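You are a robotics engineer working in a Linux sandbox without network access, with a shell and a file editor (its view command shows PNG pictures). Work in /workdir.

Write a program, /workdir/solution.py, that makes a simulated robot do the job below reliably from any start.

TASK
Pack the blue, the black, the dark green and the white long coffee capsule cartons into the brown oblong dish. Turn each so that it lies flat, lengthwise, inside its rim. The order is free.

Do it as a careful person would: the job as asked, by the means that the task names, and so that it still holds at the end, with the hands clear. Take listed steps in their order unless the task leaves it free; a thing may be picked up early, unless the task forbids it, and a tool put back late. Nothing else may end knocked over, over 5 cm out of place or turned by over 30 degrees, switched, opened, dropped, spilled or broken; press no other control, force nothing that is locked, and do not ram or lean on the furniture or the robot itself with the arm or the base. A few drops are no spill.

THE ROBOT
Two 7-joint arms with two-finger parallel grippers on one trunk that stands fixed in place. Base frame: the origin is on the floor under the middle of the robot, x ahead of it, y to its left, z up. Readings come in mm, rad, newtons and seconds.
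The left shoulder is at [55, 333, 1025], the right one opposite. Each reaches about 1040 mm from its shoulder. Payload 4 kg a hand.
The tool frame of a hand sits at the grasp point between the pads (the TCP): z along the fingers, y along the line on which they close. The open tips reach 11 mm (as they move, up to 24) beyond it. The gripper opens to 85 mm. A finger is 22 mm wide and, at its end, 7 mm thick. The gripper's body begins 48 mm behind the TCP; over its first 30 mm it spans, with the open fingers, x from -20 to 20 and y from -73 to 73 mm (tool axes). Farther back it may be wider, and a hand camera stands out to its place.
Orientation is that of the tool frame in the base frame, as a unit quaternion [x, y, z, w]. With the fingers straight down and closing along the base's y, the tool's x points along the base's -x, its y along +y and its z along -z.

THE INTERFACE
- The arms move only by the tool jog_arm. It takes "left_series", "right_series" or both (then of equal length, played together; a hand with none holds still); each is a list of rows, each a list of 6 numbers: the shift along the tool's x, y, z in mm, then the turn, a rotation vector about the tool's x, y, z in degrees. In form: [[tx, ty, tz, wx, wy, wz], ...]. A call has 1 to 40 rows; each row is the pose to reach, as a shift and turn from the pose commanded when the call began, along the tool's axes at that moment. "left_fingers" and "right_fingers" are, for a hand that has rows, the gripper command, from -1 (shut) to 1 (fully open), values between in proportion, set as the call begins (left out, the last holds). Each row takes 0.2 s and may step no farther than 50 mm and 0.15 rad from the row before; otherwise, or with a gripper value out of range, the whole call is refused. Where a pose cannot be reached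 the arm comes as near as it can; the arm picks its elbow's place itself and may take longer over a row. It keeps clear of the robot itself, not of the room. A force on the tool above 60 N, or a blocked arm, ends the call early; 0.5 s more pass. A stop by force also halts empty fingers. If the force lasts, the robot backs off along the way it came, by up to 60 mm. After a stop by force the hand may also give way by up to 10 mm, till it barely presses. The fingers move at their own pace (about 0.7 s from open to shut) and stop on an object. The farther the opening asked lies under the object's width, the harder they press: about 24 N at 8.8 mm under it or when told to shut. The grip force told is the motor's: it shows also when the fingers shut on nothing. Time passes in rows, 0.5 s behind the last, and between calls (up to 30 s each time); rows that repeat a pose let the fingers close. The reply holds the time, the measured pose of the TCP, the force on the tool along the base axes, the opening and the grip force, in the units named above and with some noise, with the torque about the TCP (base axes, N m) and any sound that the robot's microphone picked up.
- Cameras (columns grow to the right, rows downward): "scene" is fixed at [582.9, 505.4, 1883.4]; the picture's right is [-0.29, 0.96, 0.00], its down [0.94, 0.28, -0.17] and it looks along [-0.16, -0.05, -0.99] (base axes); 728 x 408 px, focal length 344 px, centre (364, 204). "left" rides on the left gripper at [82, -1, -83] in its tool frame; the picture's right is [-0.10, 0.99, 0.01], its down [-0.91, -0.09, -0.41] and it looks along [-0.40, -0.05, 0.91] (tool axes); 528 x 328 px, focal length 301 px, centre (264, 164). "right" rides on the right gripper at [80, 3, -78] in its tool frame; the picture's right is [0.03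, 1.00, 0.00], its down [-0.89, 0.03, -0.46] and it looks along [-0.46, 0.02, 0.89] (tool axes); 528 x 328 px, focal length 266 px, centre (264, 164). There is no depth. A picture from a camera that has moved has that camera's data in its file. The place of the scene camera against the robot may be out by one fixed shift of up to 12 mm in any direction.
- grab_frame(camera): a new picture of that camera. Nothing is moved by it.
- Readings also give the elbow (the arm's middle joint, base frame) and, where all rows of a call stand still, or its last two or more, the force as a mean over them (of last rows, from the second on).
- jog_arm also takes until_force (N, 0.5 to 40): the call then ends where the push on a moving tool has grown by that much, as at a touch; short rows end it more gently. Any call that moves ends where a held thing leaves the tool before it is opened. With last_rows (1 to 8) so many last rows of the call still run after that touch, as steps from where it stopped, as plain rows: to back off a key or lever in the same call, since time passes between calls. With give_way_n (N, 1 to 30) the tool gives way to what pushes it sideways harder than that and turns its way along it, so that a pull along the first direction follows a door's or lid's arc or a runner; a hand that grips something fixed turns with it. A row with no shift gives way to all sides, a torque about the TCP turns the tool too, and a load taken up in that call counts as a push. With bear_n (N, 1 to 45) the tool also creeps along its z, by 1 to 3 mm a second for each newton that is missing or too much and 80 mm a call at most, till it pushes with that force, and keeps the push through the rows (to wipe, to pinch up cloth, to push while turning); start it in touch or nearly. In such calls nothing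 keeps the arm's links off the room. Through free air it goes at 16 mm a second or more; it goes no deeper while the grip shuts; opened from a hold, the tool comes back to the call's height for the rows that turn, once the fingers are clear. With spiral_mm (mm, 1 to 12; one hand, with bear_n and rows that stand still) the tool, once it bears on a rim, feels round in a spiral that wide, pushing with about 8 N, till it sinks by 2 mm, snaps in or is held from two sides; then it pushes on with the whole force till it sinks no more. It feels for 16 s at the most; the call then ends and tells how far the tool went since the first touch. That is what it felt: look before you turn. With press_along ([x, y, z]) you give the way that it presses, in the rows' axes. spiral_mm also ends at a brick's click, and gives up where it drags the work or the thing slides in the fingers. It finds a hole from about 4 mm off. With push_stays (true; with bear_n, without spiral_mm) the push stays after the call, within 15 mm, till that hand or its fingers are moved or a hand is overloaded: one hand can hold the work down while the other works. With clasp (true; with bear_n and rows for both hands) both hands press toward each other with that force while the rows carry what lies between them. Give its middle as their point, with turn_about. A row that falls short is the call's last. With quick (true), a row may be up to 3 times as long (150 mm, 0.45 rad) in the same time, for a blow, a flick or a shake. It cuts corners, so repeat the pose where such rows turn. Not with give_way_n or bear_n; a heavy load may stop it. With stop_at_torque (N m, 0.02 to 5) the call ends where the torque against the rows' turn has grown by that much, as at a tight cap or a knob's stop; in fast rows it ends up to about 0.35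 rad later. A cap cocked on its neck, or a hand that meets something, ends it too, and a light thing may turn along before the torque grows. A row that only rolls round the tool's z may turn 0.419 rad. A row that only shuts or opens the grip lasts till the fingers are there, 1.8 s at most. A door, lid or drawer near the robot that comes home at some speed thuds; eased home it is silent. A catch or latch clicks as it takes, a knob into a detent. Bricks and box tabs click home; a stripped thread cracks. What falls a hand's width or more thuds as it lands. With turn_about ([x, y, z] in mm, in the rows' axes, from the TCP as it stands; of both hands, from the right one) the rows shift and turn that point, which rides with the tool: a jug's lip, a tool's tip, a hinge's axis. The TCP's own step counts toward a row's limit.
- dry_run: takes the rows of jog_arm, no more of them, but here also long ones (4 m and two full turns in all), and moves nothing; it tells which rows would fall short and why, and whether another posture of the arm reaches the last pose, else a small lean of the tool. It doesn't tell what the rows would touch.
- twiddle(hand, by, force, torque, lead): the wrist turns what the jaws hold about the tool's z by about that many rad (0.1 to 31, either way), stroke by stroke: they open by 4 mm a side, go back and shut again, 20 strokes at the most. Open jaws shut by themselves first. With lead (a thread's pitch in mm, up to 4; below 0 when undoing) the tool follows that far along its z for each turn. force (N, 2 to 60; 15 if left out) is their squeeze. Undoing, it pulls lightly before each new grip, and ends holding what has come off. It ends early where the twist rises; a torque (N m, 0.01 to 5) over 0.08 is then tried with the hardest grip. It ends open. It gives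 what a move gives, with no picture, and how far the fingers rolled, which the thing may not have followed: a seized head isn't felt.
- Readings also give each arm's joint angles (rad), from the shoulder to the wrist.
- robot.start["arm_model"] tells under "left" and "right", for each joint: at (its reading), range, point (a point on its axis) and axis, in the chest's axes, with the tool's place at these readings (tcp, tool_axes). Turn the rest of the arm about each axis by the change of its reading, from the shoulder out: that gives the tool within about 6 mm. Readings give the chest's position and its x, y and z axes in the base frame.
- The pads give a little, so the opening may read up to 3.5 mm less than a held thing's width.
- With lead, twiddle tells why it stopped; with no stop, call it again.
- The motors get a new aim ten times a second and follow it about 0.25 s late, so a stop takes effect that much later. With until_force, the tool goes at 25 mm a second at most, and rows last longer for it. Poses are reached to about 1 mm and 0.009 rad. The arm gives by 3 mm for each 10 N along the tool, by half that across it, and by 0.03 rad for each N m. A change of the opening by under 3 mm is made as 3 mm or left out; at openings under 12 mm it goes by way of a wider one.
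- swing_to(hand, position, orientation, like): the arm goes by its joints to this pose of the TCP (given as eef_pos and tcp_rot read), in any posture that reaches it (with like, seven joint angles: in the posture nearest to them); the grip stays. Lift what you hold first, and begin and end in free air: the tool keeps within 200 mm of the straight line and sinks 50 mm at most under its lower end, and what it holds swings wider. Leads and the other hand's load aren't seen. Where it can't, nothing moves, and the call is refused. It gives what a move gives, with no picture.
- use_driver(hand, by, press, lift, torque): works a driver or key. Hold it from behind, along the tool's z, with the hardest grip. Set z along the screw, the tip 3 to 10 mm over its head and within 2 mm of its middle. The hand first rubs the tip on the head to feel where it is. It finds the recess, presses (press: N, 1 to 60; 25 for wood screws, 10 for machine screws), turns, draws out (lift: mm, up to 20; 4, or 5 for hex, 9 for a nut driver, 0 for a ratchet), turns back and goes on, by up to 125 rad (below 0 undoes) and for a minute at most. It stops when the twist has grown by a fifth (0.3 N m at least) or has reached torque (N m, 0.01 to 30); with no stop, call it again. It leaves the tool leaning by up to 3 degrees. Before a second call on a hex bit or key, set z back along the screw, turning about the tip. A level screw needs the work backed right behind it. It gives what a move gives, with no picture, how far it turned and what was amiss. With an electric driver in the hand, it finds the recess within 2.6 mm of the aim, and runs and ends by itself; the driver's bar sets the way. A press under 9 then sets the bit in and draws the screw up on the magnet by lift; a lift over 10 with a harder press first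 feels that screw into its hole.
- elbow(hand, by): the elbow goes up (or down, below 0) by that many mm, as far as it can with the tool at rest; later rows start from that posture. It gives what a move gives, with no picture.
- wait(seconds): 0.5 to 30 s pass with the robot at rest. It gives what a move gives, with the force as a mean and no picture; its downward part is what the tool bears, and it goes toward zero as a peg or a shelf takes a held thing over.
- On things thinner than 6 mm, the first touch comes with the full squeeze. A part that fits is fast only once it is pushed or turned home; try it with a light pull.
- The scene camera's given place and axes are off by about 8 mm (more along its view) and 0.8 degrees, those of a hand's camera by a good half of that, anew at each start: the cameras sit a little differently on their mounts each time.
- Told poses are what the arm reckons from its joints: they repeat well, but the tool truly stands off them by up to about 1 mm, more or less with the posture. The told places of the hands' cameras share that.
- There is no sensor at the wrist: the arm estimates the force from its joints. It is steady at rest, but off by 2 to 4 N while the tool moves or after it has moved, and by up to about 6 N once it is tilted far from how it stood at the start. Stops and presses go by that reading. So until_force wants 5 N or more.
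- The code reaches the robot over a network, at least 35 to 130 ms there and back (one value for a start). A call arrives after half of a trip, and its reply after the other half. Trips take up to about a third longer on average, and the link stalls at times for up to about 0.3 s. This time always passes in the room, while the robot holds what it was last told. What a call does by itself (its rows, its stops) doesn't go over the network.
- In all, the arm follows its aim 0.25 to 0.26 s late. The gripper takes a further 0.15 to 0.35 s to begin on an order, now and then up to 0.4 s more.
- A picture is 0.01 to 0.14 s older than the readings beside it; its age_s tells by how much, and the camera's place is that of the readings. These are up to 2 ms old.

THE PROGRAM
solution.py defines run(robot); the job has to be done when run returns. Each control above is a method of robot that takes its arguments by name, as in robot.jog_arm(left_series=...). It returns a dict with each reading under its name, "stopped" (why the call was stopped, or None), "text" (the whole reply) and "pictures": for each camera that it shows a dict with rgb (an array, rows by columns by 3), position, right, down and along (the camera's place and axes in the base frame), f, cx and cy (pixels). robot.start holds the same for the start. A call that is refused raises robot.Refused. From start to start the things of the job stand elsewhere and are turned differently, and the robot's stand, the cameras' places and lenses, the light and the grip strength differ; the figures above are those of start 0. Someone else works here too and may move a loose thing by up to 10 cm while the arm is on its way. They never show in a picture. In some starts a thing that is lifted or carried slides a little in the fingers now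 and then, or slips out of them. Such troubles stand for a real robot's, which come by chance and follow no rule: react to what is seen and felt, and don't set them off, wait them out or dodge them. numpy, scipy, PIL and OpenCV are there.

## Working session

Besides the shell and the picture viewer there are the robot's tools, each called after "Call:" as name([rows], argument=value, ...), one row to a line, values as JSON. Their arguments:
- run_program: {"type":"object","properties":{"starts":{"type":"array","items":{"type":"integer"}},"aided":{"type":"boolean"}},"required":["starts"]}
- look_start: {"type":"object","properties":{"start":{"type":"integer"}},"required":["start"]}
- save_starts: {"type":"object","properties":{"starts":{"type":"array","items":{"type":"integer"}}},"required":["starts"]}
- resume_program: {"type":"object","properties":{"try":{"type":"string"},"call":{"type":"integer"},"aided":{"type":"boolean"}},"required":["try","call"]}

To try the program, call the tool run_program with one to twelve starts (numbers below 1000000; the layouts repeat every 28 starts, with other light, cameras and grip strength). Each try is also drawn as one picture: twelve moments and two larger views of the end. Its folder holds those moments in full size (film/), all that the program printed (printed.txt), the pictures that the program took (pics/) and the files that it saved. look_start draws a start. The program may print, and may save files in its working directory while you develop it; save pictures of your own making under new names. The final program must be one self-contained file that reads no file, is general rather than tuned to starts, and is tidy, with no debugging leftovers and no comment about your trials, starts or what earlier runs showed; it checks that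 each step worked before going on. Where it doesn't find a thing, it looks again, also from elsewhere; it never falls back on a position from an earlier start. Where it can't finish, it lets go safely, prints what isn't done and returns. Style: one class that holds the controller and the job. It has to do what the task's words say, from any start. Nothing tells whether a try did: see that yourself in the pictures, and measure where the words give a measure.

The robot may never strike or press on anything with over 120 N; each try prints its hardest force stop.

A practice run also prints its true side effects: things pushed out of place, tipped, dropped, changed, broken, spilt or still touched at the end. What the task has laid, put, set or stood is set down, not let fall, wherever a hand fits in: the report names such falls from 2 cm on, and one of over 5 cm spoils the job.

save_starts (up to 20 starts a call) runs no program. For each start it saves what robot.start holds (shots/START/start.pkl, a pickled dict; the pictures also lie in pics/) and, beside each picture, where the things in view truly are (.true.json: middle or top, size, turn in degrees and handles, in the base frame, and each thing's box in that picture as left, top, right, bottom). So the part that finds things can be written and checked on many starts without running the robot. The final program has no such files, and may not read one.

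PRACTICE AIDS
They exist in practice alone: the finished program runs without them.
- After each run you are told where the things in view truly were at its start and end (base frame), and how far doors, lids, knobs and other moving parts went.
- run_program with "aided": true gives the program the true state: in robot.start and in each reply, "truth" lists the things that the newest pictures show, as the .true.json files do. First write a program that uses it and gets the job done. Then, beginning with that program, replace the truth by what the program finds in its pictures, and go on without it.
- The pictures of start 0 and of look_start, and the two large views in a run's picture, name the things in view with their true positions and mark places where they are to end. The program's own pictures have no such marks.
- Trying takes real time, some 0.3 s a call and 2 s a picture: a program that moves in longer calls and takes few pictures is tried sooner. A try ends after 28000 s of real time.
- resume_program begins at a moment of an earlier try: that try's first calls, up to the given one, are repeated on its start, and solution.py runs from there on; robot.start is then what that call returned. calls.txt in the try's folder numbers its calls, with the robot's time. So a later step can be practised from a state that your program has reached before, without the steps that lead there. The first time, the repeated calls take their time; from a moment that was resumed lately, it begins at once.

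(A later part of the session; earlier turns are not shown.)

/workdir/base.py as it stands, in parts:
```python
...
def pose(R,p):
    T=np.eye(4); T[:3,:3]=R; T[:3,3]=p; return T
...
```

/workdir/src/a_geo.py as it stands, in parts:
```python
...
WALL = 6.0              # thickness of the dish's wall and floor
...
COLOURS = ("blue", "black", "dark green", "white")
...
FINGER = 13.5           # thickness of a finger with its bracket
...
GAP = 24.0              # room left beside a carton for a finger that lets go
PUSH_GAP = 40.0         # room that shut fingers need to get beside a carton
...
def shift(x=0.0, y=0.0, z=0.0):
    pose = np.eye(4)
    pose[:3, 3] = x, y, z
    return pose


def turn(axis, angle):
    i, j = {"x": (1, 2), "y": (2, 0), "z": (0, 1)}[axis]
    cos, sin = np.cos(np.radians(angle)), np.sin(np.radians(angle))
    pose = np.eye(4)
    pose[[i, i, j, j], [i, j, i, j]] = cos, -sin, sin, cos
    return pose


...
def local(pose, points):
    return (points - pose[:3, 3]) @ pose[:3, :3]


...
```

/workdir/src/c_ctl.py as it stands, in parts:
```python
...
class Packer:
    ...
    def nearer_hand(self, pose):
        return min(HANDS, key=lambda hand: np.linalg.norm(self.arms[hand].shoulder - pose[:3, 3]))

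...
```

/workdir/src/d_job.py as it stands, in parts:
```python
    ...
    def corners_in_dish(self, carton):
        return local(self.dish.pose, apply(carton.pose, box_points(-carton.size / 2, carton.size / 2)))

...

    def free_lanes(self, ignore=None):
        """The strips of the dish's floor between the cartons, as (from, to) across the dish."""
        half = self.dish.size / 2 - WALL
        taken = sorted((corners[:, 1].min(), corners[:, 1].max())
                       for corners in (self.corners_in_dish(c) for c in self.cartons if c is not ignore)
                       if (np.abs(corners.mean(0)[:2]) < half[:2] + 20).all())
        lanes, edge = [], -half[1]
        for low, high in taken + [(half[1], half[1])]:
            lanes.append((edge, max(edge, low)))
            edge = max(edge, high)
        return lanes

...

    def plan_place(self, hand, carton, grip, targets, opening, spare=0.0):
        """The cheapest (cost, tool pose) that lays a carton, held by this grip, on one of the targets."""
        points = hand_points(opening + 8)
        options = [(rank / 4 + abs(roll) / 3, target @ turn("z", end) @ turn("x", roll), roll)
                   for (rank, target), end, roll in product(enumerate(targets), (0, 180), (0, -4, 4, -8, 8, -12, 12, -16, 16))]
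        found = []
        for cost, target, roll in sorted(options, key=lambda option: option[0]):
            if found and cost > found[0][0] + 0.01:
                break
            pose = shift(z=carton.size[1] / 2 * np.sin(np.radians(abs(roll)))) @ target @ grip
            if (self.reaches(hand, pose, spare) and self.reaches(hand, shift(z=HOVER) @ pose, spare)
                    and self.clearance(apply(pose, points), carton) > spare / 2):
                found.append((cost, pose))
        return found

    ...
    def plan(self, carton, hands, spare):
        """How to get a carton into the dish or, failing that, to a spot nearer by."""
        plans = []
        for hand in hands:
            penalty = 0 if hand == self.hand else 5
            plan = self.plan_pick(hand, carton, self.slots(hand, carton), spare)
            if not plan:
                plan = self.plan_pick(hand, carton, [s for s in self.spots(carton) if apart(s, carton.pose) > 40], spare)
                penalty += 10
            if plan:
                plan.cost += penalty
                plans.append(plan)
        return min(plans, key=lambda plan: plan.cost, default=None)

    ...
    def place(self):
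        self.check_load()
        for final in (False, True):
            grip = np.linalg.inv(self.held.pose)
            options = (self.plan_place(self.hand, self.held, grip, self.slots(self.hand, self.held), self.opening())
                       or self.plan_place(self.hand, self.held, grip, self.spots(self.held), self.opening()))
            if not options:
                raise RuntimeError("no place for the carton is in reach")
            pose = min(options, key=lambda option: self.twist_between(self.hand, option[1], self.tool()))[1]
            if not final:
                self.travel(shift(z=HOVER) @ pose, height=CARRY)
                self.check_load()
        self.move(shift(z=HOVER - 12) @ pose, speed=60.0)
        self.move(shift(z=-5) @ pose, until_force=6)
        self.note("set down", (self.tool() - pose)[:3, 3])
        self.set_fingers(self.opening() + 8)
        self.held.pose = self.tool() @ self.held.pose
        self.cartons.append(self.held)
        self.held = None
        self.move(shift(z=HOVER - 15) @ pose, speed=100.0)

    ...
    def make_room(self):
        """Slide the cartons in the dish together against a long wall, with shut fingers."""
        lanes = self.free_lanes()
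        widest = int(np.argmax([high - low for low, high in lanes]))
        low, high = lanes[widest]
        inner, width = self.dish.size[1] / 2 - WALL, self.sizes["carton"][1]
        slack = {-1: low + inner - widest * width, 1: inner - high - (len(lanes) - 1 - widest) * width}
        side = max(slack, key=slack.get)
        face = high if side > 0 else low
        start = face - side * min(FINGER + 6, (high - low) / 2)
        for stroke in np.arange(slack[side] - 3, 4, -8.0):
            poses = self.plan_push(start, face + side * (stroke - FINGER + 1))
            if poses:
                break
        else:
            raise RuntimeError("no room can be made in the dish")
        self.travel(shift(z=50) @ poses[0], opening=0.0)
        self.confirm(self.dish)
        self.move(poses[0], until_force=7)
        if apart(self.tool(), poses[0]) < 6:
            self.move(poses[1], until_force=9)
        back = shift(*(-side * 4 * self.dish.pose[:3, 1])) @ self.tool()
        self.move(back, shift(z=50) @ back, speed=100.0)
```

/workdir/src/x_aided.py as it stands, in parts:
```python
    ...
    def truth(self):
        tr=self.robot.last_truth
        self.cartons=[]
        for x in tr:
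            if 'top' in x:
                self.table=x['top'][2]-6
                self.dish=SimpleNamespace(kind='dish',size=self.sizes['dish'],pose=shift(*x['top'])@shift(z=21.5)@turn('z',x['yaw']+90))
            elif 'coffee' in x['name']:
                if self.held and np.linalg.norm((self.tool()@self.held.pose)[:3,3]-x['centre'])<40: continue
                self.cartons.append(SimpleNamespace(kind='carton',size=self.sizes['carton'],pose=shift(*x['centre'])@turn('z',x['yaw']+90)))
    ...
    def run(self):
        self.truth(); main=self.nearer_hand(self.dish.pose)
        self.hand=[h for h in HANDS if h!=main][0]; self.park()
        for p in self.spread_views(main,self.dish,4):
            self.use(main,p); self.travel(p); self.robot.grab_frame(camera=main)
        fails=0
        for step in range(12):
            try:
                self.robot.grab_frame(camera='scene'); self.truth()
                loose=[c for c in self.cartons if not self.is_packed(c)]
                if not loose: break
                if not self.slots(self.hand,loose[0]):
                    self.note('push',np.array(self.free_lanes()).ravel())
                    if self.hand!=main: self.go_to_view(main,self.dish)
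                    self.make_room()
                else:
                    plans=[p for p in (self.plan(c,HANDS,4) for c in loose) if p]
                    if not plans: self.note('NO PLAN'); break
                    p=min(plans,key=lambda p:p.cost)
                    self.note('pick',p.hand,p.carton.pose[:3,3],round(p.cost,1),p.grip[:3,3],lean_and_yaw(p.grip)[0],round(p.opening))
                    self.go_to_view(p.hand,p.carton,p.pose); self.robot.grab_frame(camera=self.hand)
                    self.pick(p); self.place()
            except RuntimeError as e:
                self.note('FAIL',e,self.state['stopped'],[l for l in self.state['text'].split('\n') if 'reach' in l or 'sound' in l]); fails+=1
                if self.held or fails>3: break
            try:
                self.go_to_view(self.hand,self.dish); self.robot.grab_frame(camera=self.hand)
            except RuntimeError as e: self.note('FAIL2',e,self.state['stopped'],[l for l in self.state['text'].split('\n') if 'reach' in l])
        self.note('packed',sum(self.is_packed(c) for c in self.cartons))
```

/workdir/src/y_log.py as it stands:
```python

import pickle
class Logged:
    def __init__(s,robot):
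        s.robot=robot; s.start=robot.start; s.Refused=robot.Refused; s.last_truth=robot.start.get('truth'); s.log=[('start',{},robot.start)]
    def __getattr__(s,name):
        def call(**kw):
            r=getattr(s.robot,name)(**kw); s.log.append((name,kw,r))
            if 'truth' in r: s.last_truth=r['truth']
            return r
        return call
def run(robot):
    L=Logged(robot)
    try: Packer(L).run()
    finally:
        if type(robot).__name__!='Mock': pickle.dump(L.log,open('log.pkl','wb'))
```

```bash
cd /workdir; python3 - <<'E'
s=open('src/d_job.py').read()
a=s.index('    def free_lanes('); b=s.index('    def plan_place(')
s=s[:a]+'''    def open_lane(self, ignore=None):
        """The nearest strip of the dish's floor, between cartons and walls, that takes shut fingers.

        It runs from low to high along the dish's y, which points away from the robot. Its slack tells
        how far the cartons on the low (-1) and on the high side (1) can be slid toward their wall."""
        half = self.dish.size / 2 - WALL
        corners = [(self.corners_in_dish(carton), carton) for carton in self.cartons if carton is not ignore]
        taken = sorted((points[:, 1].min(), points[:, 1].max(), carton.size[1]) for points, carton in corners
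                       if (np.abs(points.mean(0)[:2]) < half[:2]).all())
        lows = [-half[1]] + [high for _, high, _ in taken]
        highs = [low for low, _, _ in taken] + [half[1]]
        widths = [width for _, _, width in taken]
        k = int(np.argmax(np.minimum(np.subtract(highs, lows), PUSH_GAP - 6)))
        slack = {-1: half[1] + lows[k] - sum(widths[:k]), 1: half[1] - highs[k] - sum(widths[k:])}
        return SimpleNamespace(low=lows[k], high=highs[k], slack=slack, is_last=len(taken) + 1 >= len(COLOURS))

    def slots(self, carton):
        """Poses in the dish, the best first, where a carton leaves room for the fingers."""
        lane = self.open_lane(carton)
        spare = lane.high - lane.low - carton.size[1]
        if lane.is_last and spare > 2 * GAP - 5:
            gaps = [spare / 2, max(spare / 2, spare - GAP + 2)]
        elif spare >= GAP + PUSH_GAP:
            gaps = np.linspace(GAP, spare - PUSH_GAP, 2 + int((spare - GAP - PUSH_GAP) / 15))
        else:
            gaps = []
        height = WALL + (carton.size[2] - self.dish.size[2]) / 2
        return [self.dish.pose @ shift(0, lane.high - gap - carton.size[1] / 2, height) for gap in gaps]

'''+s[b:]
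s=s.replace("self.slots(hand, carton)","self.slots(carton)").replace("self.slots(self.hand, self.held)","self.slots(self.held)")
a=s.index('        lanes = self.free_lanes()'); b=s.index('            poses = self.plan_push')
s=s[:a]+'''        lane = self.open_lane()
        side = max(lane.slack, key=lane.slack.get)
        face = lane.high if side > 0 else lane.low
        start = face - side * min(FINGER + 6, (lane.high - lane.low) / 2)
        for stroke in np.arange(lane.slack[side] - 3, 4, -8.0):
'''+s[b:]
open('src/d_job.py','w').write(s)
s=open('src/x_aided.py').read()
s=s.replace("self.slots(self.hand,loose[0])","self.slots(loose[0])").replace("np.array(self.free_lanes()).ravel()","np.array([self.open_lane().low,self.open_lane().high])")
s=s.replace("""turn('z',x['yaw']+90))
            elif""","""turn('z',x['yaw']+90))
                if local(self.dish.pose,self.arms[self.nearer_hand(self.dish.pose)].shoulder)[1]>0: self.dish.pose=self.dish.pose@turn('z',180)
            elif""")
open('src/x_aided.py','w').write(s)
E
cat src/a_geo.py src/b_vis.py src/c_ctl.py src/d_job.py src/x_aided.py src/y_log.py > solution.py
python3 mock.py 17 19 3 | grep -v -E "load|set down"
```

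```text
===== 17
  20.4 pick left [408. 716. 783.] 3.6 [ 0.  0. 20.] [0. 0.] 54
  51.5 push [-104.   -50.5]
  67.5 pick left [797. 337. 783.] 3.3 [ 0.  0. 19.] [  0. -10.] 54
  97.8 push [-104.   -50.2]
 112.5 pick left [ 479. 1071.  783.] 4.6 [-52.    0.   20.6] [  0. -18.] 54
 138.0 push [-104.  -53.]
 151.7 pick left [931. 457. 783.] 12.3 [-52.   -7.8  21.5] [ 19.3 -18.4] 54
 185.6 packed 4
cpu 10
===== 19
  21.8 pick right [  77. -659.  768.] 0.8 [ 0.  0. 20.] [0. 0.] 54
  49.9 pick right [ 236. -928.  768.] 0.3 [ 0.  0. 20.] [0. 0.] 54
  82.0 push [-104.   -29.5]
  95.1 pick right [ 552. -341.  768.] 0.4 [ 0.  0. 20.] [0. 0.] 54
 119.0 push [-104.  -31.]
 130.6 pick right [ 709. -343.  768.] 0.4 [ 0.  0. 20.] [0. 0.] 54
 154.1 packed 4
cpu 11
===== 3
  16.8 pick right [ 422. -711.  777.] 1.1 [26.  0. 19.] [ 0. 10.] 54
  44.7 pick right [681. -14. 777.] 0.7 [ 0.  0. 19.] [  0. -10.] 54
  70.4 push [-104.  -16.]
  82.9 pick right [ 231. -682.  777.] 0.8 [26.  0. 20.] [0. 0.] 54
 111.8 push [-104.   -30.9]
 122.4 pick right [ 900. -224.  777.] 2.3 [52.   0.  18.2] [ 0. 18.] 54
 146.4 packed 4
cpu 15
```

Call:
run_program(starts=[1,2,3,5,6,7,11,15,17,20,21,24], aided=true)

```text
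start 1: the program ran to its end; ended at 203 s after 100 calls; force stops 0; side effects: none; picture: runs/005_start1/film.png
truly, at the start (base frame, mm): coffee capsule box middle [209.0, -781.0, 782.0], turned -28.0 degrees; gratin dish top [511.0, -573.0, 770.0], turned -16.0 degrees; coffee capsule box middle [659.0, -325.0, 782.0], turned -132.0 degrees; coffee capsule box middle [117.0, -717.0, 782.0], turned 134.0 degrees; coffee capsule box middle [513.0, -205.0, 782.0], turned 133.0 degrees
truly, at the end (base frame, mm): coffee capsule box middle [556.0, -586.0, 788.0], turned -16.0 degrees; gratin dish top [511.0, -573.0, 770.0], turned -16.0 degrees; coffee capsule box middle [521.0, -577.0, 788.0], turned 164.0 degrees; coffee capsule box middle [590.0, -596.0, 788.0], turned 164.0 degrees; coffee capsule box middle [457.0, -558.0, 788.0], turned 164.0 degrees; gratin dish middle [511.0, -573.0, 792.0], turned -16.0 degrees
  21.6 pick right [ 117. -717.  782.] 0.3 [ 0.  0. 20.] [0. 0.] 54
  55.1 load [-0.  -0.8  0.8] 1 35.4 20.9
  60.2 load [0.3 0.2 0.5] 0 35.4 20.5
  64.6 set down [0.5 0.1 0.1]
  69.9 pick right [ 209. -781.  782.] 0.3 [ 0.  0. 20.] [0. 0.] 54
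  93.8 load [-0.3  0.1  0.2] 0 34.7 18.7
  98.4 load [-0.9  0.1  0. ] 0 34.7 19.3
 102.7 set down [0.2 0.2 0.1]
 107.9 push [-104.   -15.8]
 121.0 pick right [ 659. -325.  782.] 0.3 [ 0.  0. 20.] [0. 0.] 54
 145.5 load [-0.8 -0.5  0.2] 0 34.3 15.8
 149.7 load [-0.2  0.5  0.7] 0 34.3 16.1
 154.1 set down [-0.3 -0.   0. ]
 159.5 push [-104.   -31.6]
 171.9 pick right [ 513. -205.  782.] 0.4 [ 0.  0. 20.] [0. 0.] 54
 189.1 load [0.1 0.2 0.9] 0 35.4 20.7
 193.3 load [ 1.1 -1.1  0.1] 0 35.4 20.1
 197.6 set down [ 0.5 -0.5  0.2]
 203.0 packed 4

start 2: the program ran to its end; ended at 162 s after 99 calls; force stops 0; side effects: none; picture: runs/005_start2/film.png
truly, at the start (base frame, mm): coffee capsule box middle [229.0, -772.0, 776.0], turned -137.0 degrees; gratin dish top [600.0, -500.0, 764.0], turned 45.0 degrees; coffee capsule box middle [379.0, -665.0, 776.0], turned 111.0 degrees; coffee capsule box middle [811.0, -206.0, 776.0], turned 20.0 degrees; coffee capsule box middle [629.0, -280.0, 776.0], turned -142.0 degrees; water carafe middle [150.0, -1103.0, 853.0], turned 41.0 degrees; wine glass middle [492.0, -1069.0, 826.0], turned 16.0 degrees
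truly, at the end (base frame, mm): coffee capsule box middle [635.0, -466.0, 782.0], turned -135.0 degrees; gratin dish top [600.0, -500.0, 764.0], turned 45.0 degrees; coffee capsule box middle [610.0, -492.0, 782.0], turned -135.0 degrees; coffee capsule box middle [562.0, -540.0, 782.0], turned 45.0 degrees; coffee capsule box middle [660.0, -441.0, 782.0], turned -135.0 degrees; gratin dish middle [600.0, -500.0, 786.0], turned 45.0 degrees
  20.4 pick right [ 629. -280.  776.] 0.3 [ 0.  0. 20.] [0. 0.] 54
  35.0 load [0.6 1.1 0.5] 1 35.1 18.1
  38.5 load [0.7 1.5 0.4] 0 35.1 18.3
  42.9 set down [ 0.2 -0.2  0.1]
  48.1 pick right [ 229. -772.  776.] 0.3 [ 0.  0. 20.] [0. 0.] 54
  63.7 load [-0.2  0.2  0.7] 0 35.1 18.0
  68.8 load [-0.5  0.6  0.6] 0 35.1 18.0
  73.2 set down [ 0.6  0.1 -0.3]
  78.4 push [-104.   -14.5]
  90.4 pick right [ 379. -665.  776.] 0.4 [ 0.  0. 20.] [0. 0.] 54
 104.4 load [ 0.1 -0.7 -0.1] 0 35.1 18.0
 110.4 load [ 0.8 -0.2 -4.5] 0 35.1 18.8
 114.7 set down [-0.2 -0.9  4.9]
 119.8 push [-104.  -30.]
 131.1 pick right [ 811. -206.  776.] 2.1 [ 0.   2.8 19.8] [-8.  0.] 57
 147.9 load [-0.7 -0.6  0.6] 6 35.7 20.3
 152.6 load [-0.8  0.2 -1.9] 0 35.1 19.8
 156.8 set down [-0.5 -0.7  4.7]
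 161.9 packed 4

start 3: the program ran to its end; ended at 213 s after 112 calls; force stops 0; side effects: none; picture: runs/005_start3/film.png
truly, at the start (base frame, mm): coffee capsule box middle [900.0, -224.0, 777.0], turned 84.0 degrees; gratin dish top [763.0, -524.0, 765.0], turned 44.0 degrees; coffee capsule box middle [231.0, -682.0, 777.0], turned -54.0 degrees; coffee capsule box middle [422.0, -711.0, 777.0], turned 16.0 degrees; coffee capsule box middle [681.0, -14.0, 777.0], turned -72.0 degrees
truly, at the end (base frame, mm): coffee capsule box middle [722.0, -563.0, 783.0], turned 44.0 degrees; gratin dish top [763.0, -524.0, 765.0], turned 44.0 degrees; coffee capsule box middle [769.0, -517.0, 783.0], turned 44.0 degrees; coffee capsule box middle [820.0, -469.0, 783.0], turned 43.0 degrees; coffee capsule box middle [797.0, -493.0, 783.0], turned -137.0 degrees; gratin dish middle [763.0, -524.0, 786.0], turned 44.0 degrees
  18.0 pick right [ 422. -711.  777.] 1.1 [26.  0. 19.] [ 0. 10.] 54
  39.9 load [-0.5 -0.5  0.4] 0 34.0 23.2
  45.0 load [ 0.4 -0.4  0.5] 0 34.0 23.1
  49.9 set down [-0.1  0.8 -0.2]
  57.6 pick right [681. -14. 777.] 0.7 [ 0.  0. 19.] [  0. -10.] 54
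  78.8 load [ -0.6   5.1 -54.3] 0 27.2 0.0
  78.8 FAIL lost stopped in row 4 (right hand): the held thing left the tool; the commanded pose is now the measured one []
  84.4 pick right [678.  -8. 777.] 0.7 [ 0.  0. 19.] [  0. -10.] 54
 105.5 load [ 0.9 -0.4  0.4] 0 32.4 19.0
 111.1 load [ 0.5 -0.3 -6.3] 0 32.4 19.0
 115.7 set down [ 0.8 -0.7  5.8]
 121.5 push [-104.   -15.1]
 136.3 pick right [ 231. -682.  777.] 0.8 [26.  0. 20.] [0. 0.] 54
 152.6 load [-0.1  0.7 -0.4] 0 33.2 24.5
 157.9 load [ 0.1  1.3 -0.1] 0 33.2 24.4
 162.5 set down [-0.1  0.7  0.1]
 170.4 push [-104.   -34.3]
 182.7 pick right [ 900. -224.  777.] 2.3 [52.   0.  18.2] [ 0. 18.] 54
 196.9 load [ 0.1  0.3 -0.2] 0 33.6 27.1
 201.3 load [ 0.2  0.6 -0.6] 0 33.6 26.5
 205.9 set down [ 0.6  0.5 -0.1]
 212.3 packed 4

start 5: the program ran to its end; ended at 202 s after 114 calls; force stops 0; side effects: none; picture: runs/005_start5/film.png
truly, at the start (base frame, mm): coffee capsule box middle [988.0, -210.0, 786.0], turned 44.0 degrees; gratin dish top [850.0, 135.0, 774.0], turned -84.0 degrees; coffee capsule box middle [894.0, 415.0, 786.0], turned 1.0 degrees; coffee capsule box middle [792.0, -273.0, 786.0], turned 26.0 degrees; coffee capsule box middle [791.0, 431.0, 786.0], turned 161.0 degrees
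truly, at the end (base frame, mm): coffee capsule box middle [845.0, 197.0, 792.0], turned 96.0 degrees; gratin dish top [850.0, 135.0, 774.0], turned -84.0 degrees; coffee capsule box middle [852.0, 124.0, 792.0], turned -82.0 degrees; coffee capsule box middle [859.0, 88.0, 792.0], turned 97.0 degrees; coffee capsule box middle [862.0, 53.0, 792.0], turned 97.0 degrees; gratin dish middle [850.0, 135.0, 796.0], turned -84.0 degrees
  18.8 pick left [791. 431. 786.] 2.2 [ 0.   0.  23.2] [ 0. 26.] 54
  38.5 load [-0.9 -0.2  0.7] 1 34.3 21.2
  43.9 load [-0.5 -0.3  0.9] 1 34.3 20.8
  48.5 set down [ 0.7  0.4 -0. ]
  54.2 pick left [ 792. -273.  786.] 5.4 [78.   1.2 16.6] [-3.5 34. ] 56
  69.2 load [-1.1  1.   0.7] 3 34.7 22.3
  74.9 load [-1.2 -0.2  1. ] 0 34.7 22.2
  79.1 set down [ 0.5  0.3 -0.7]
  85.5 push [-104.   -33.2]
  98.8 pick left [894. 415. 786.] 16.2 [-26.   10.3  23.1] [-23.2 -18.5] 55
 113.3 load [ 0.3 -0.4  2.1] 8 36.4 29.8
 119.1 load [-0.5 -0.5  0. ] 15 36.4 23.5
 123.6 set down [-0.5 -0.1  2.9]
 129.2 push [-104.   -35.4]
 141.1 pick right [ 988. -210.  786.] 20.2 [104.    7.8  21.4] [-17.6  34.6] 54
 167.9 load [ -4.1  -1.4 -40.8] 0 28.9 0.0
 167.9 FAIL lost stopped in row 4 (right hand): the held thing left the tool; the commanded pose is now the measured one []
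 171.6 pick right [ 985. -216.  786.] 15.2 [104.    7.8  21.4] [-17.6  34.6] 54
 185.2 load [-1.  -2.  -1.9] 17 34.0 16.8
 190.0 load [-0.3 -2.3 -5.5] 4 33.7 17.7
 194.4 set down [0.6 0.9 0.3]
 201.7 packed 4

start 6: the program ran to its end; ended at 167 s after 99 calls; force stops 0; side effects: none; picture: runs/005_start6/film.png
truly, at the start (base frame, mm): coffee capsule box middle [186.0, -957.0, 774.0], turned -107.0 degrees; gratin dish top [533.0, -721.0, 762.0], turned -140.0 degrees; coffee capsule box middle [738.0, -574.0, 774.0], turned -127.0 degrees; coffee capsule box middle [635.0, -392.0, 774.0], turned -79.0 degrees; coffee capsule box middle [175.0, -556.0, 774.0], turned -57.0 degrees; water carafe middle [109.0, -1207.0, 851.0], turned 23.0 degrees
truly, at the end (base frame, mm): coffee capsule box middle [570.0, -692.0, 780.0], turned -141.0 degrees; gratin dish top [533.0, -721.0, 762.0], turned -140.0 degrees; coffee capsule box middle [488.0, -758.0, 780.0], turned -140.0 degrees; coffee capsule box middle [597.0, -668.0, 780.0], turned -141.0 degrees; coffee capsule box middle [541.0, -715.0, 780.0], turned 39.0 degrees; gratin dish middle [533.0, -721.0, 784.0], turned -140.0 degrees
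  22.2 pick right [ 635. -392.  774.] 0.3 [ 0.  0. 20.] [0. 0.] 54
  38.7 load [ 0.2 -1.5  0.6] 0 35.2 28.8
  42.8 load [ 0.1 -0.3 -2.4] 0 34.8 28.6
  47.4 set down [ 0.9 -0.2  2.5]
  52.7 pick right [ 186. -957.  774.] 0.4 [ 0.  0. 20.] [0. 0.] 54
  67.7 load [-0.8 -2.2  0.3] 1 35.2 29.6
  72.5 load [ 0.  -0.8 -2. ] 0 35.2 29.5
  76.9 set down [ 0.5 -0.   2.3]
  82.4 push [-104.   -16.5]
  95.5 pick right [ 175. -556.  774.] 0.4 [ 0.  0. 20.] [0. 0.] 54
 111.5 load [ 1.  -0.6  0.8] 0 35.2 29.3
 116.9 load [0.6 0.6 0.5] 0 35.2 29.9
 121.7 set down [-0.1 -0.3 -0.6]
 127.0 push [-104.   -33.6]
 139.7 pick right [ 738. -574.  774.] 0.7 [-26.   0.  20.] [0. 0.] 54
 152.8 load [-0.5 -0.2  0.7] 0 35.2 29.3
 156.9 load [-0.9 -0.9  0.3] 0 35.2 29.2
 161.5 set down [ 0.1 -0.1  0.1]
 166.9 packed 4

start 7: the program ran to its end; ended at 156 s after 99 calls; force stops 0; side effects: none; picture: runs/005_start7/film.png
truly, at the start (base frame, mm): coffee capsule box middle [227.0, 721.0, 785.0], turned -99.0 degrees; gratin dish top [492.0, 432.0, 773.0], turned 133.0 degrees; coffee capsule box middle [725.0, 326.0, 785.0], turned 95.0 degrees; coffee capsule box middle [800.0, 105.0, 785.0], turned -58.0 degrees; coffee capsule box middle [177.0, 590.0, 785.0], turned -137.0 degrees; candlestick middle [324.0, 848.0, 837.0], turned 149.0 degrees; clementine middle [139.0, 1005.0, 805.0], turned 114.0 degrees; fruit bowl middle [142.0, 1007.0, 803.0], turned 114.0 degrees; wine glass middle [333.0, 1055.0, 834.0], turned -179.0 degrees
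truly, at the end (base frame, mm): coffee capsule box middle [501.0, 423.0, 791.0], turned 133.0 degrees; gratin dish top [492.0, 432.0, 773.0], turned 133.0 degrees; coffee capsule box middle [549.0, 369.0, 791.0], turned 133.0 degrees; coffee capsule box middle [455.0, 472.0, 791.0], turned -47.0 degrees; coffee capsule box middle [526.0, 397.0, 791.0], turned 133.0 degrees; gratin dish middle [492.0, 432.0, 794.0], turned 133.0 degrees
  22.2 pick left [725. 326. 785.] 0.3 [ 0.  0. 20.] [0. 0.] 54
  36.3 load [ 0.8  0.3 -0.3] 1 35.3 15.9
  39.7 load [ 0.7 -0.1  0.1] 0 35.3 15.9
  44.0 set down [-0.7  0.1  0.1]
  49.5 pick left [177. 590. 785.] 0.3 [ 0.  0. 20.] [0. 0.] 54
  62.3 load [ 0.8  0.3 -0.2] 0 35.3 16.4
  67.4 load [ 0.8  0.  -1.6] 0 35.3 16.1
  71.6 set down [-0.6 -0.4 -0. ]
  76.3 push [-104.   -17.3]
  88.2 pick left [227. 721. 785.] 0.4 [ 0.  0. 20.] [0. 0.] 54
 102.9 load [-0.2  1.  -0.7] 0 35.6 16.3
 109.2 load [-0.6  0.6 -0.1] 0 35.6 16.1
 113.4 set down [-1.1  0.3 -0. ]
 118.4 push [-104.   -32.3]
 129.6 pick left [800. 105. 785.] 1.6 [-26.    0.   18.2] [  0. -18.] 54
 141.8 load [-0.1 -1.1 -1. ] 1 35.3 16.2
 146.8 load [-0.4 -0.8 -1.1] 0 35.3 16.6
 151.0 set down [-0.   0.   0.2]
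 156.3 packed 4

start 11: the program ran to its end; ended at 189 s after 111 calls; force stops 0; side effects: none; picture: runs/005_start11/film.png
truly, at the start (base frame, mm): coffee capsule box middle [829.0, 654.0, 771.0], turned 124.0 degrees; gratin dish top [501.0, 701.0, 759.0], turned -137.0 degrees; coffee capsule box middle [233.0, 856.0, 771.0], turned 60.0 degrees; coffee capsule box middle [743.0, 418.0, 771.0], turned -135.0 degrees; coffee capsule box middle [465.0, 1007.0, 771.0], turned 60.0 degrees; gratin dish middle [501.0, 701.0, 781.0], turned -137.0 degrees
truly, at the end (base frame, mm): coffee capsule box middle [510.0, 709.0, 777.0], turned -138.0 degrees; gratin dish top [501.0, 701.0, 759.0], turned -137.0 degrees; coffee capsule box middle [562.0, 758.0, 777.0], turned 42.0 degrees; coffee capsule box middle [536.0, 733.0, 777.0], turned -138.0 degrees; coffee capsule box middle [456.0, 660.0, 777.0], turned 43.0 degrees; gratin dish middle [501.0, 701.0, 781.0], turned -137.0 degrees
  21.7 pick left [233. 856. 771.] 0.2 [ 0.  0. 20.] [0. 0.] 54
  39.1 load [0.6 0.3 0.6] 0 34.3 22.1
  44.1 load [ 0.6 -0.1 -2.6] 0 34.3 22.5
  48.4 set down [ 0.3 -0.3  2.7]
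  55.1 pick left [743. 418. 771.] 0.3 [ 0.  0. 20.] [0. 0.] 54
  73.0 FAIL the fingers missed the carton None []
  77.8 pick left [811. 451. 771.] 1.2 [ 0.   0.  18.2] [  0. -18.] 54
  91.7 load [-0.4 -0.1  0. ] 0 34.8 23.8
  96.2 load [ 0.2 -0.   0.7] 0 34.8 24.0
 100.8 set down [0.7 0.3 0.2]
 106.4 push [-104.   -16.6]
 119.9 pick left [829. 654. 771.] 2.0 [ 0.   0.  17.4] [ 0. 26.] 54
 132.1 load [-0.3  0.5  0.8] 0 35.3 24.6
 138.7 load [ 0.3  0.3 -0.1] 0 35.3 25.0
 143.1 set down [0.  0.3 0.1]
 148.7 push [-104.   -32.1]
 162.9 pick left [ 465. 1007.  771.] 5.9 [ 0.   5.5 19.2] [-16.   0.] 54
 174.9 load [0.5 1.1 0.7] 1 38.4 34.8
 179.0 load [0.  1.3 0.3] 15 38.4 34.4
 183.4 set down [-0.3  0.3  3.1]
 189.2 packed 4

start 15: the program ran to its end; ended at 159 s after 91 calls; force stops 0; side effects: none; picture: runs/005_start15/film.png
truly, at the start (base frame, mm): coffee capsule box middle [335.0, 902.0, 785.0], turned -154.0 degrees; gratin dish top [696.0, 641.0, 773.0], turned -48.0 degrees; coffee capsule box middle [857.0, 367.0, 785.0], turned -140.0 degrees; coffee capsule box middle [602.0, 911.0, 785.0], turned 68.0 degrees; coffee capsule box middle [1021.0, 501.0, 785.0], turned 136.0 degrees
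truly, at the end (base frame, mm): coffee capsule box middle [752.0, 580.0, 791.0], turned 132.0 degrees; gratin dish top [696.0, 641.0, 773.0], turned -48.0 degrees; coffee capsule box middle [727.0, 606.0, 791.0], turned -48.0 degrees; coffee capsule box middle [704.0, 634.0, 791.0], turned 132.0 degrees; coffee capsule box middle [947.0, 541.0, 785.0], turned 138.0 degrees; gratin dish middle [696.0, 641.0, 794.0], turned -48.0 degrees
  24.9 pick left [335. 902. 785.] 0.7 [26.  0. 20.] [0. 0.] 54
  41.7 load [-0.1 -0.2 -0.2] 0 35.2 18.2
  47.0 load [ 0.4 -0.3 -2.8] 2 35.2 18.3
  51.3 set down [0.8 0.8 1.3]
  57.7 pick left [857. 367. 785.] 2.4 [-26.    0.   17.4] [  0. -26.] 54
  71.3 load [ 0.8 -0.2 -1. ] 0 35.2 18.3
  77.7 load [-0.1  0.4 -0.3] 0 35.2 17.8
  82.0 set down [-0.1 -0.2 -0.3]
  87.7 push [-104.   -16.6]
 101.2 pick left [602. 911. 785.] 3.5 [26.   2.5 18. ] [-7.7 18.1] 57
 113.8 load [-0.6 -0.4  1.3] 5 34.8 14.5
 118.5 load [ 0.1 -0.1  1. ] 3 34.8 13.7
 122.9 set down [ 0.2 -0.2 -1. ]
 128.2 push [-104.   -31.5]
 141.0 pick left [1021.  501.  785.] 15.6 [104.   -7.2  25. ] [14.1 34.4] 54
 157.0 load [ 0.2 -2.2  0.3] 0 38.8 22.2
 159.3 FAIL the left hand did not arrive stopped in row 9 (left hand): the held thing left the tool; the commanded pose is now the measured one []
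 159.3 packed 3

start 17: the program ran to its end; ended at 202 s after 108 calls; force stops 0; side effects: none; picture: runs/005_start17/film.png
truly, at the start (base frame, mm): coffee capsule box middle [931.0, 457.0, 783.0], turned -144.0 degrees; gratin dish top [661.0, 796.0, 771.0], turned -145.0 degrees; coffee capsule box middle [479.0, 1071.0, 783.0], turned -45.0 degrees; coffee capsule box middle [797.0, 337.0, 783.0], turned -116.0 degrees; coffee capsule box middle [408.0, 716.0, 783.0], turned -123.0 degrees
truly, at the end (base frame, mm): coffee capsule box middle [616.0, 763.0, 789.0], turned 33.0 degrees; gratin dish top [661.0, 796.0, 771.0], turned -145.0 degrees; coffee capsule box middle [671.0, 802.0, 789.0], turned 36.0 degrees; coffee capsule box middle [700.0, 821.0, 789.0], turned 36.0 degrees; coffee capsule box middle [729.0, 843.0, 789.0], turned -145.0 degrees; gratin dish middle [661.0, 796.0, 793.0], turned -145.0 degrees
  20.4 pick left [408. 716. 783.] 3.6 [ 0.  0. 20.] [0. 0.] 54
  43.9 load [ 0.  -0.2  0.6] 0 33.7 18.0
  47.5 load [-0.1  0.5 -9. ] 4 33.3 18.1
  51.6 set down [0.5 0.3 9.5]
  57.4 push [-104.   -48.2]
  73.9 pick left [797. 337. 783.] 3.3 [ 0.  0. 19.] [  0. -10.] 54
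  90.7 load [-0.3 -0.6  0.5] 0 33.7 18.3
  98.3 load [-0.5 -0.4 -3.7] 4 33.3 18.0
 102.4 set down [ 0.5 -0.3  4.3]
 108.1 push [-104.   -48.8]
 122.9 pick left [ 479. 1071.  783.] 4.6 [-52.    0.   20.6] [  0. -18.] 54
 136.5 load [-0.8 -0.5 -0.5] 1 34.3 26.6
 142.0 load [-0.7 -1.  -0. ] 4 34.3 26.6
 146.4 set down [-0.1  0.2 -0. ]
 152.1 push [-104.  -53.]
 165.9 pick left [931. 457. 783.] 12.3 [-52.   -7.8  21.5] [ 19.3 -18.4] 54
 181.8 load [0.1 0.  0.9] 8 38.1 25.2
 191.9 load [-0.6 -0.6  0.9] 12 38.1 24.9
 196.1 set down [ 0.6 -0.1  3.6]
 201.7 packed 4

start 20: the program ran to its end; ended at 210 s after 126 calls; force stops 0; side effects: none; picture: runs/005_start20/film.png
truly, at the start (base frame, mm): coffee capsule box middle [214.0, 1002.0, 774.0], turned -97.0 degrees; gratin dish top [692.0, 802.0, 762.0], turned -45.0 degrees; coffee capsule box middle [437.0, 945.0, 774.0], turned 126.0 degrees; coffee capsule box middle [792.0, 392.0, 774.0], turned 125.0 degrees; coffee capsule box middle [961.0, 656.0, 774.0], turned -12.0 degrees
truly, at the end (base frame, mm): coffee capsule box middle [700.0, 793.0, 780.0], turned 136.0 degrees; gratin dish top [692.0, 802.0, 762.0], turned -45.0 degrees; coffee capsule box middle [726.0, 769.0, 780.0], turned 136.0 degrees; coffee capsule box middle [752.0, 744.0, 780.0], turned 136.0 degrees; coffee capsule box middle [974.0, 655.0, 774.0], turned -8.0 degrees; wine glass middle [1135.0, 744.0, 824.0], turned 132.0 degrees; gratin dish middle [692.0, 802.0, 784.0], turned -45.0 degrees; water carafe middle [1270.0, 355.0, 851.0], turned 102.0 degrees
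  23.2 pick left [792. 392. 774.] 1.2 [ 0.   0.  18.2] [ 0. 18.] 54
  39.5 load [-0.3  0.4 -2.5] 0 34.6 22.0
  44.7 load [-1.   0.6 -1.6] 0 34.6 22.6
  49.0 set down [-0.5  1.1  2.1]
  54.4 pick left [437. 945. 774.] 1.2 [ 0.   0.  18.2] [ 0. 18.] 54
  66.4 load [-0.   0.3 -6.2] 1 35.3 24.0
  70.5 load [ 0.   0.9 -5. ] 1 35.3 22.8
  74.7 set down [0.6 0.2 5.7]
  80.4 push [-104.   -15.2]
  93.6 pick left [ 214. 1002.  774.] 1.3 [26.  0. 19.] [ 0. 10.] 54
 111.3 load [ 0.6 -0.   0.7] 0 35.3 23.3
 118.1 load [0.1 0.1 0.4] 0 35.3 22.7
 122.5 set down [ 0.   0.3 -0.2]
 128.3 push [-104.   -32.8]
 140.1 pick left [961. 656. 774.] 34.0 [-78.   16.3  26.1] [-29.7 -27.3] 56
 153.0 FAIL the fingers missed the carton None []
 156.8 pick left [964. 656. 774.] 34.0 [-78.   16.3  26.1] [-29.7 -27.3] 56
 171.2 FAIL the fingers missed the carton None []
 175.2 pick left [968. 656. 774.] 34.5 [-104.    16.2   25.9] [-30.9 -18.9] 56
 190.1 FAIL the fingers missed the carton None []
 193.9 pick left [973. 655. 774.] 45.2 [-78.   19.7  27.2] [-33.4 -27.7] 56
 210.3 FAIL the fingers missed the carton None []
 210.3 packed 3

start 21: the program ran to its end; ended at 159 s after 99 calls; force stops 0; side effects: none; picture: runs/005_start21/film.png
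truly, at the start (base frame, mm): coffee capsule box middle [950.0, 461.0, 787.0], turned 67.0 degrees; gratin dish top [455.0, 498.0, 775.0], turned -41.0 degrees; coffee capsule box middle [131.0, 800.0, 787.0], turned -147.0 degrees; coffee capsule box middle [307.0, 669.0, 787.0], turned 119.0 degrees; coffee capsule box middle [841.0, 353.0, 787.0], turned 55.0 degrees; gratin dish middle [455.0, 498.0, 796.0], turned -41.0 degrees
truly, at the end (base frame, mm): coffee capsule box middle [413.0, 535.0, 793.0], turned -41.0 degrees; gratin dish top [455.0, 498.0, 775.0], turned -41.0 degrees; coffee capsule box middle [518.0, 443.0, 793.0], turned 139.0 degrees; coffee capsule box middle [493.0, 468.0, 793.0], turned 139.0 degrees; coffee capsule box middle [465.0, 491.0, 793.0], turned 139.0 degrees; gratin dish middle [455.0, 498.0, 796.0], turned -41.0 degrees
  17.8 pick left [131. 800. 787.] 0.2 [ 0.  0. 20.] [0. 0.] 54
  34.0 load [-0.4  1.1  0.1] 1 35.3 28.0
  39.2 load [ 0.1  0.2 -0.5] 0 35.3 27.6
  43.5 set down [-0.3 -0.3  0.3]
  49.1 pick left [307. 669. 787.] 0.3 [ 0.  0. 20.] [0. 0.] 54
  59.8 load [-0.7  0.5 -0.1] 0 35.3 27.7
  63.2 load [ 0.1  0.6 -0.2] 1 35.3 27.3
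  67.6 set down [ 0.4  0.2 -0. ]
  72.7 push [-104.   -17.2]
  85.2 pick left [841. 353. 787.] 1.3 [ 0.   0.  18.2] [ 0. 18.] 54
  98.7 load [ 0.8 -0.3 -0.9] 0 35.3 27.2
 104.3 load [ 0.8 -0.7 -0.9] 0 35.3 27.9
 108.5 set down [0.8 0.  1.3]
 114.1 push [-104.  -30.]
 125.7 pick left [950. 461. 787.] 4.8 [52.   1.8 25.9] [-3.5 34. ] 56
 141.0 load [0.1 1.6 1.1] 0 34.6 22.5
 148.4 load [ 0.8  0.7 -2.7] 3 33.9 20.4
 152.7 set down [-0.1  0.3  0.2]
 158.4 packed 4

start 24: the program ran to its end; ended at 175 s after 102 calls; force stops 0; side effects: none; picture: runs/005_start24/film.png
truly, at the start (base frame, mm): coffee capsule box middle [411.0, -724.0, 787.0], turned -42.0 degrees; gratin dish top [620.0, -278.0, 775.0], turned 156.0 degrees; coffee capsule box middle [699.0, -486.0, 787.0], turned 143.0 degrees; coffee capsule box middle [662.0, -747.0, 787.0], turned -123.0 degrees; coffee capsule box middle [903.0, -67.0, 787.0], turned -167.0 degrees; gratin dish middle [620.0, -278.0, 796.0], turned 156.0 degrees
truly, at the end (base frame, mm): coffee capsule box middle [663.0, -297.0, 793.0], turned -24.0 degrees; gratin dish top [620.0, -278.0, 775.0], turned 156.0 degrees; coffee capsule box middle [696.0, -313.0, 793.0], turned 156.0 degrees; coffee capsule box middle [630.0, -283.0, 793.0], turned -24.0 degrees; coffee capsule box middle [566.0, -253.0, 793.0], turned 154.0 degrees; gratin dish middle [620.0, -278.0, 796.0], turned 156.0 degrees
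  21.4 pick right [ 699. -486.  787.] 0.2 [ 0.  0. 20.] [0. 0.] 54
  40.7 load [ 0.6  0.1 -0.4] 0 35.1 26.4
  43.9 load [ 0.4  0.4 -0.2] 0 35.1 26.0
  48.2 set down [ 0.5 -0.2 -0. ]
  53.9 pick right [ 411. -724.  787.] 0.3 [ 0.  0. 20.] [0. 0.] 54
  70.1 load [ 0.4  0.  -0.7] 0 35.1 25.5
  75.3 load [-0.5 -0.1  0.6] 0 35.1 25.1
  79.6 set down [-0.4 -0.5 -0.2]
  84.5 push [-104.   -15.8]
  96.3 pick right [ 662. -747.  787.] 0.8 [-26.   0.  20.] [0. 0.] 54
 110.7 load [ 0.1 -0.1  0.6] 1 35.1 25.7
 116.1 load [-0.3 -0.4  0.2] 0 35.1 26.1
 120.4 set down [-0.1  0.6 -0.7]
 125.3 push [-104.  -31.]
 136.5 pick left [903. -67. 787.] 16.6 [-104.    -7.2   25. ] [ 14.1 -34.4] 54
 158.8 load [ 0.5 -1.4  0.5] 1 38.1 36.9
 162.9 load [-0.3 -1.7  0.8] 15 38.1 37.0
 167.1 set down [ 0.1 -0.7  4. ]
 174.5 packed 4
```

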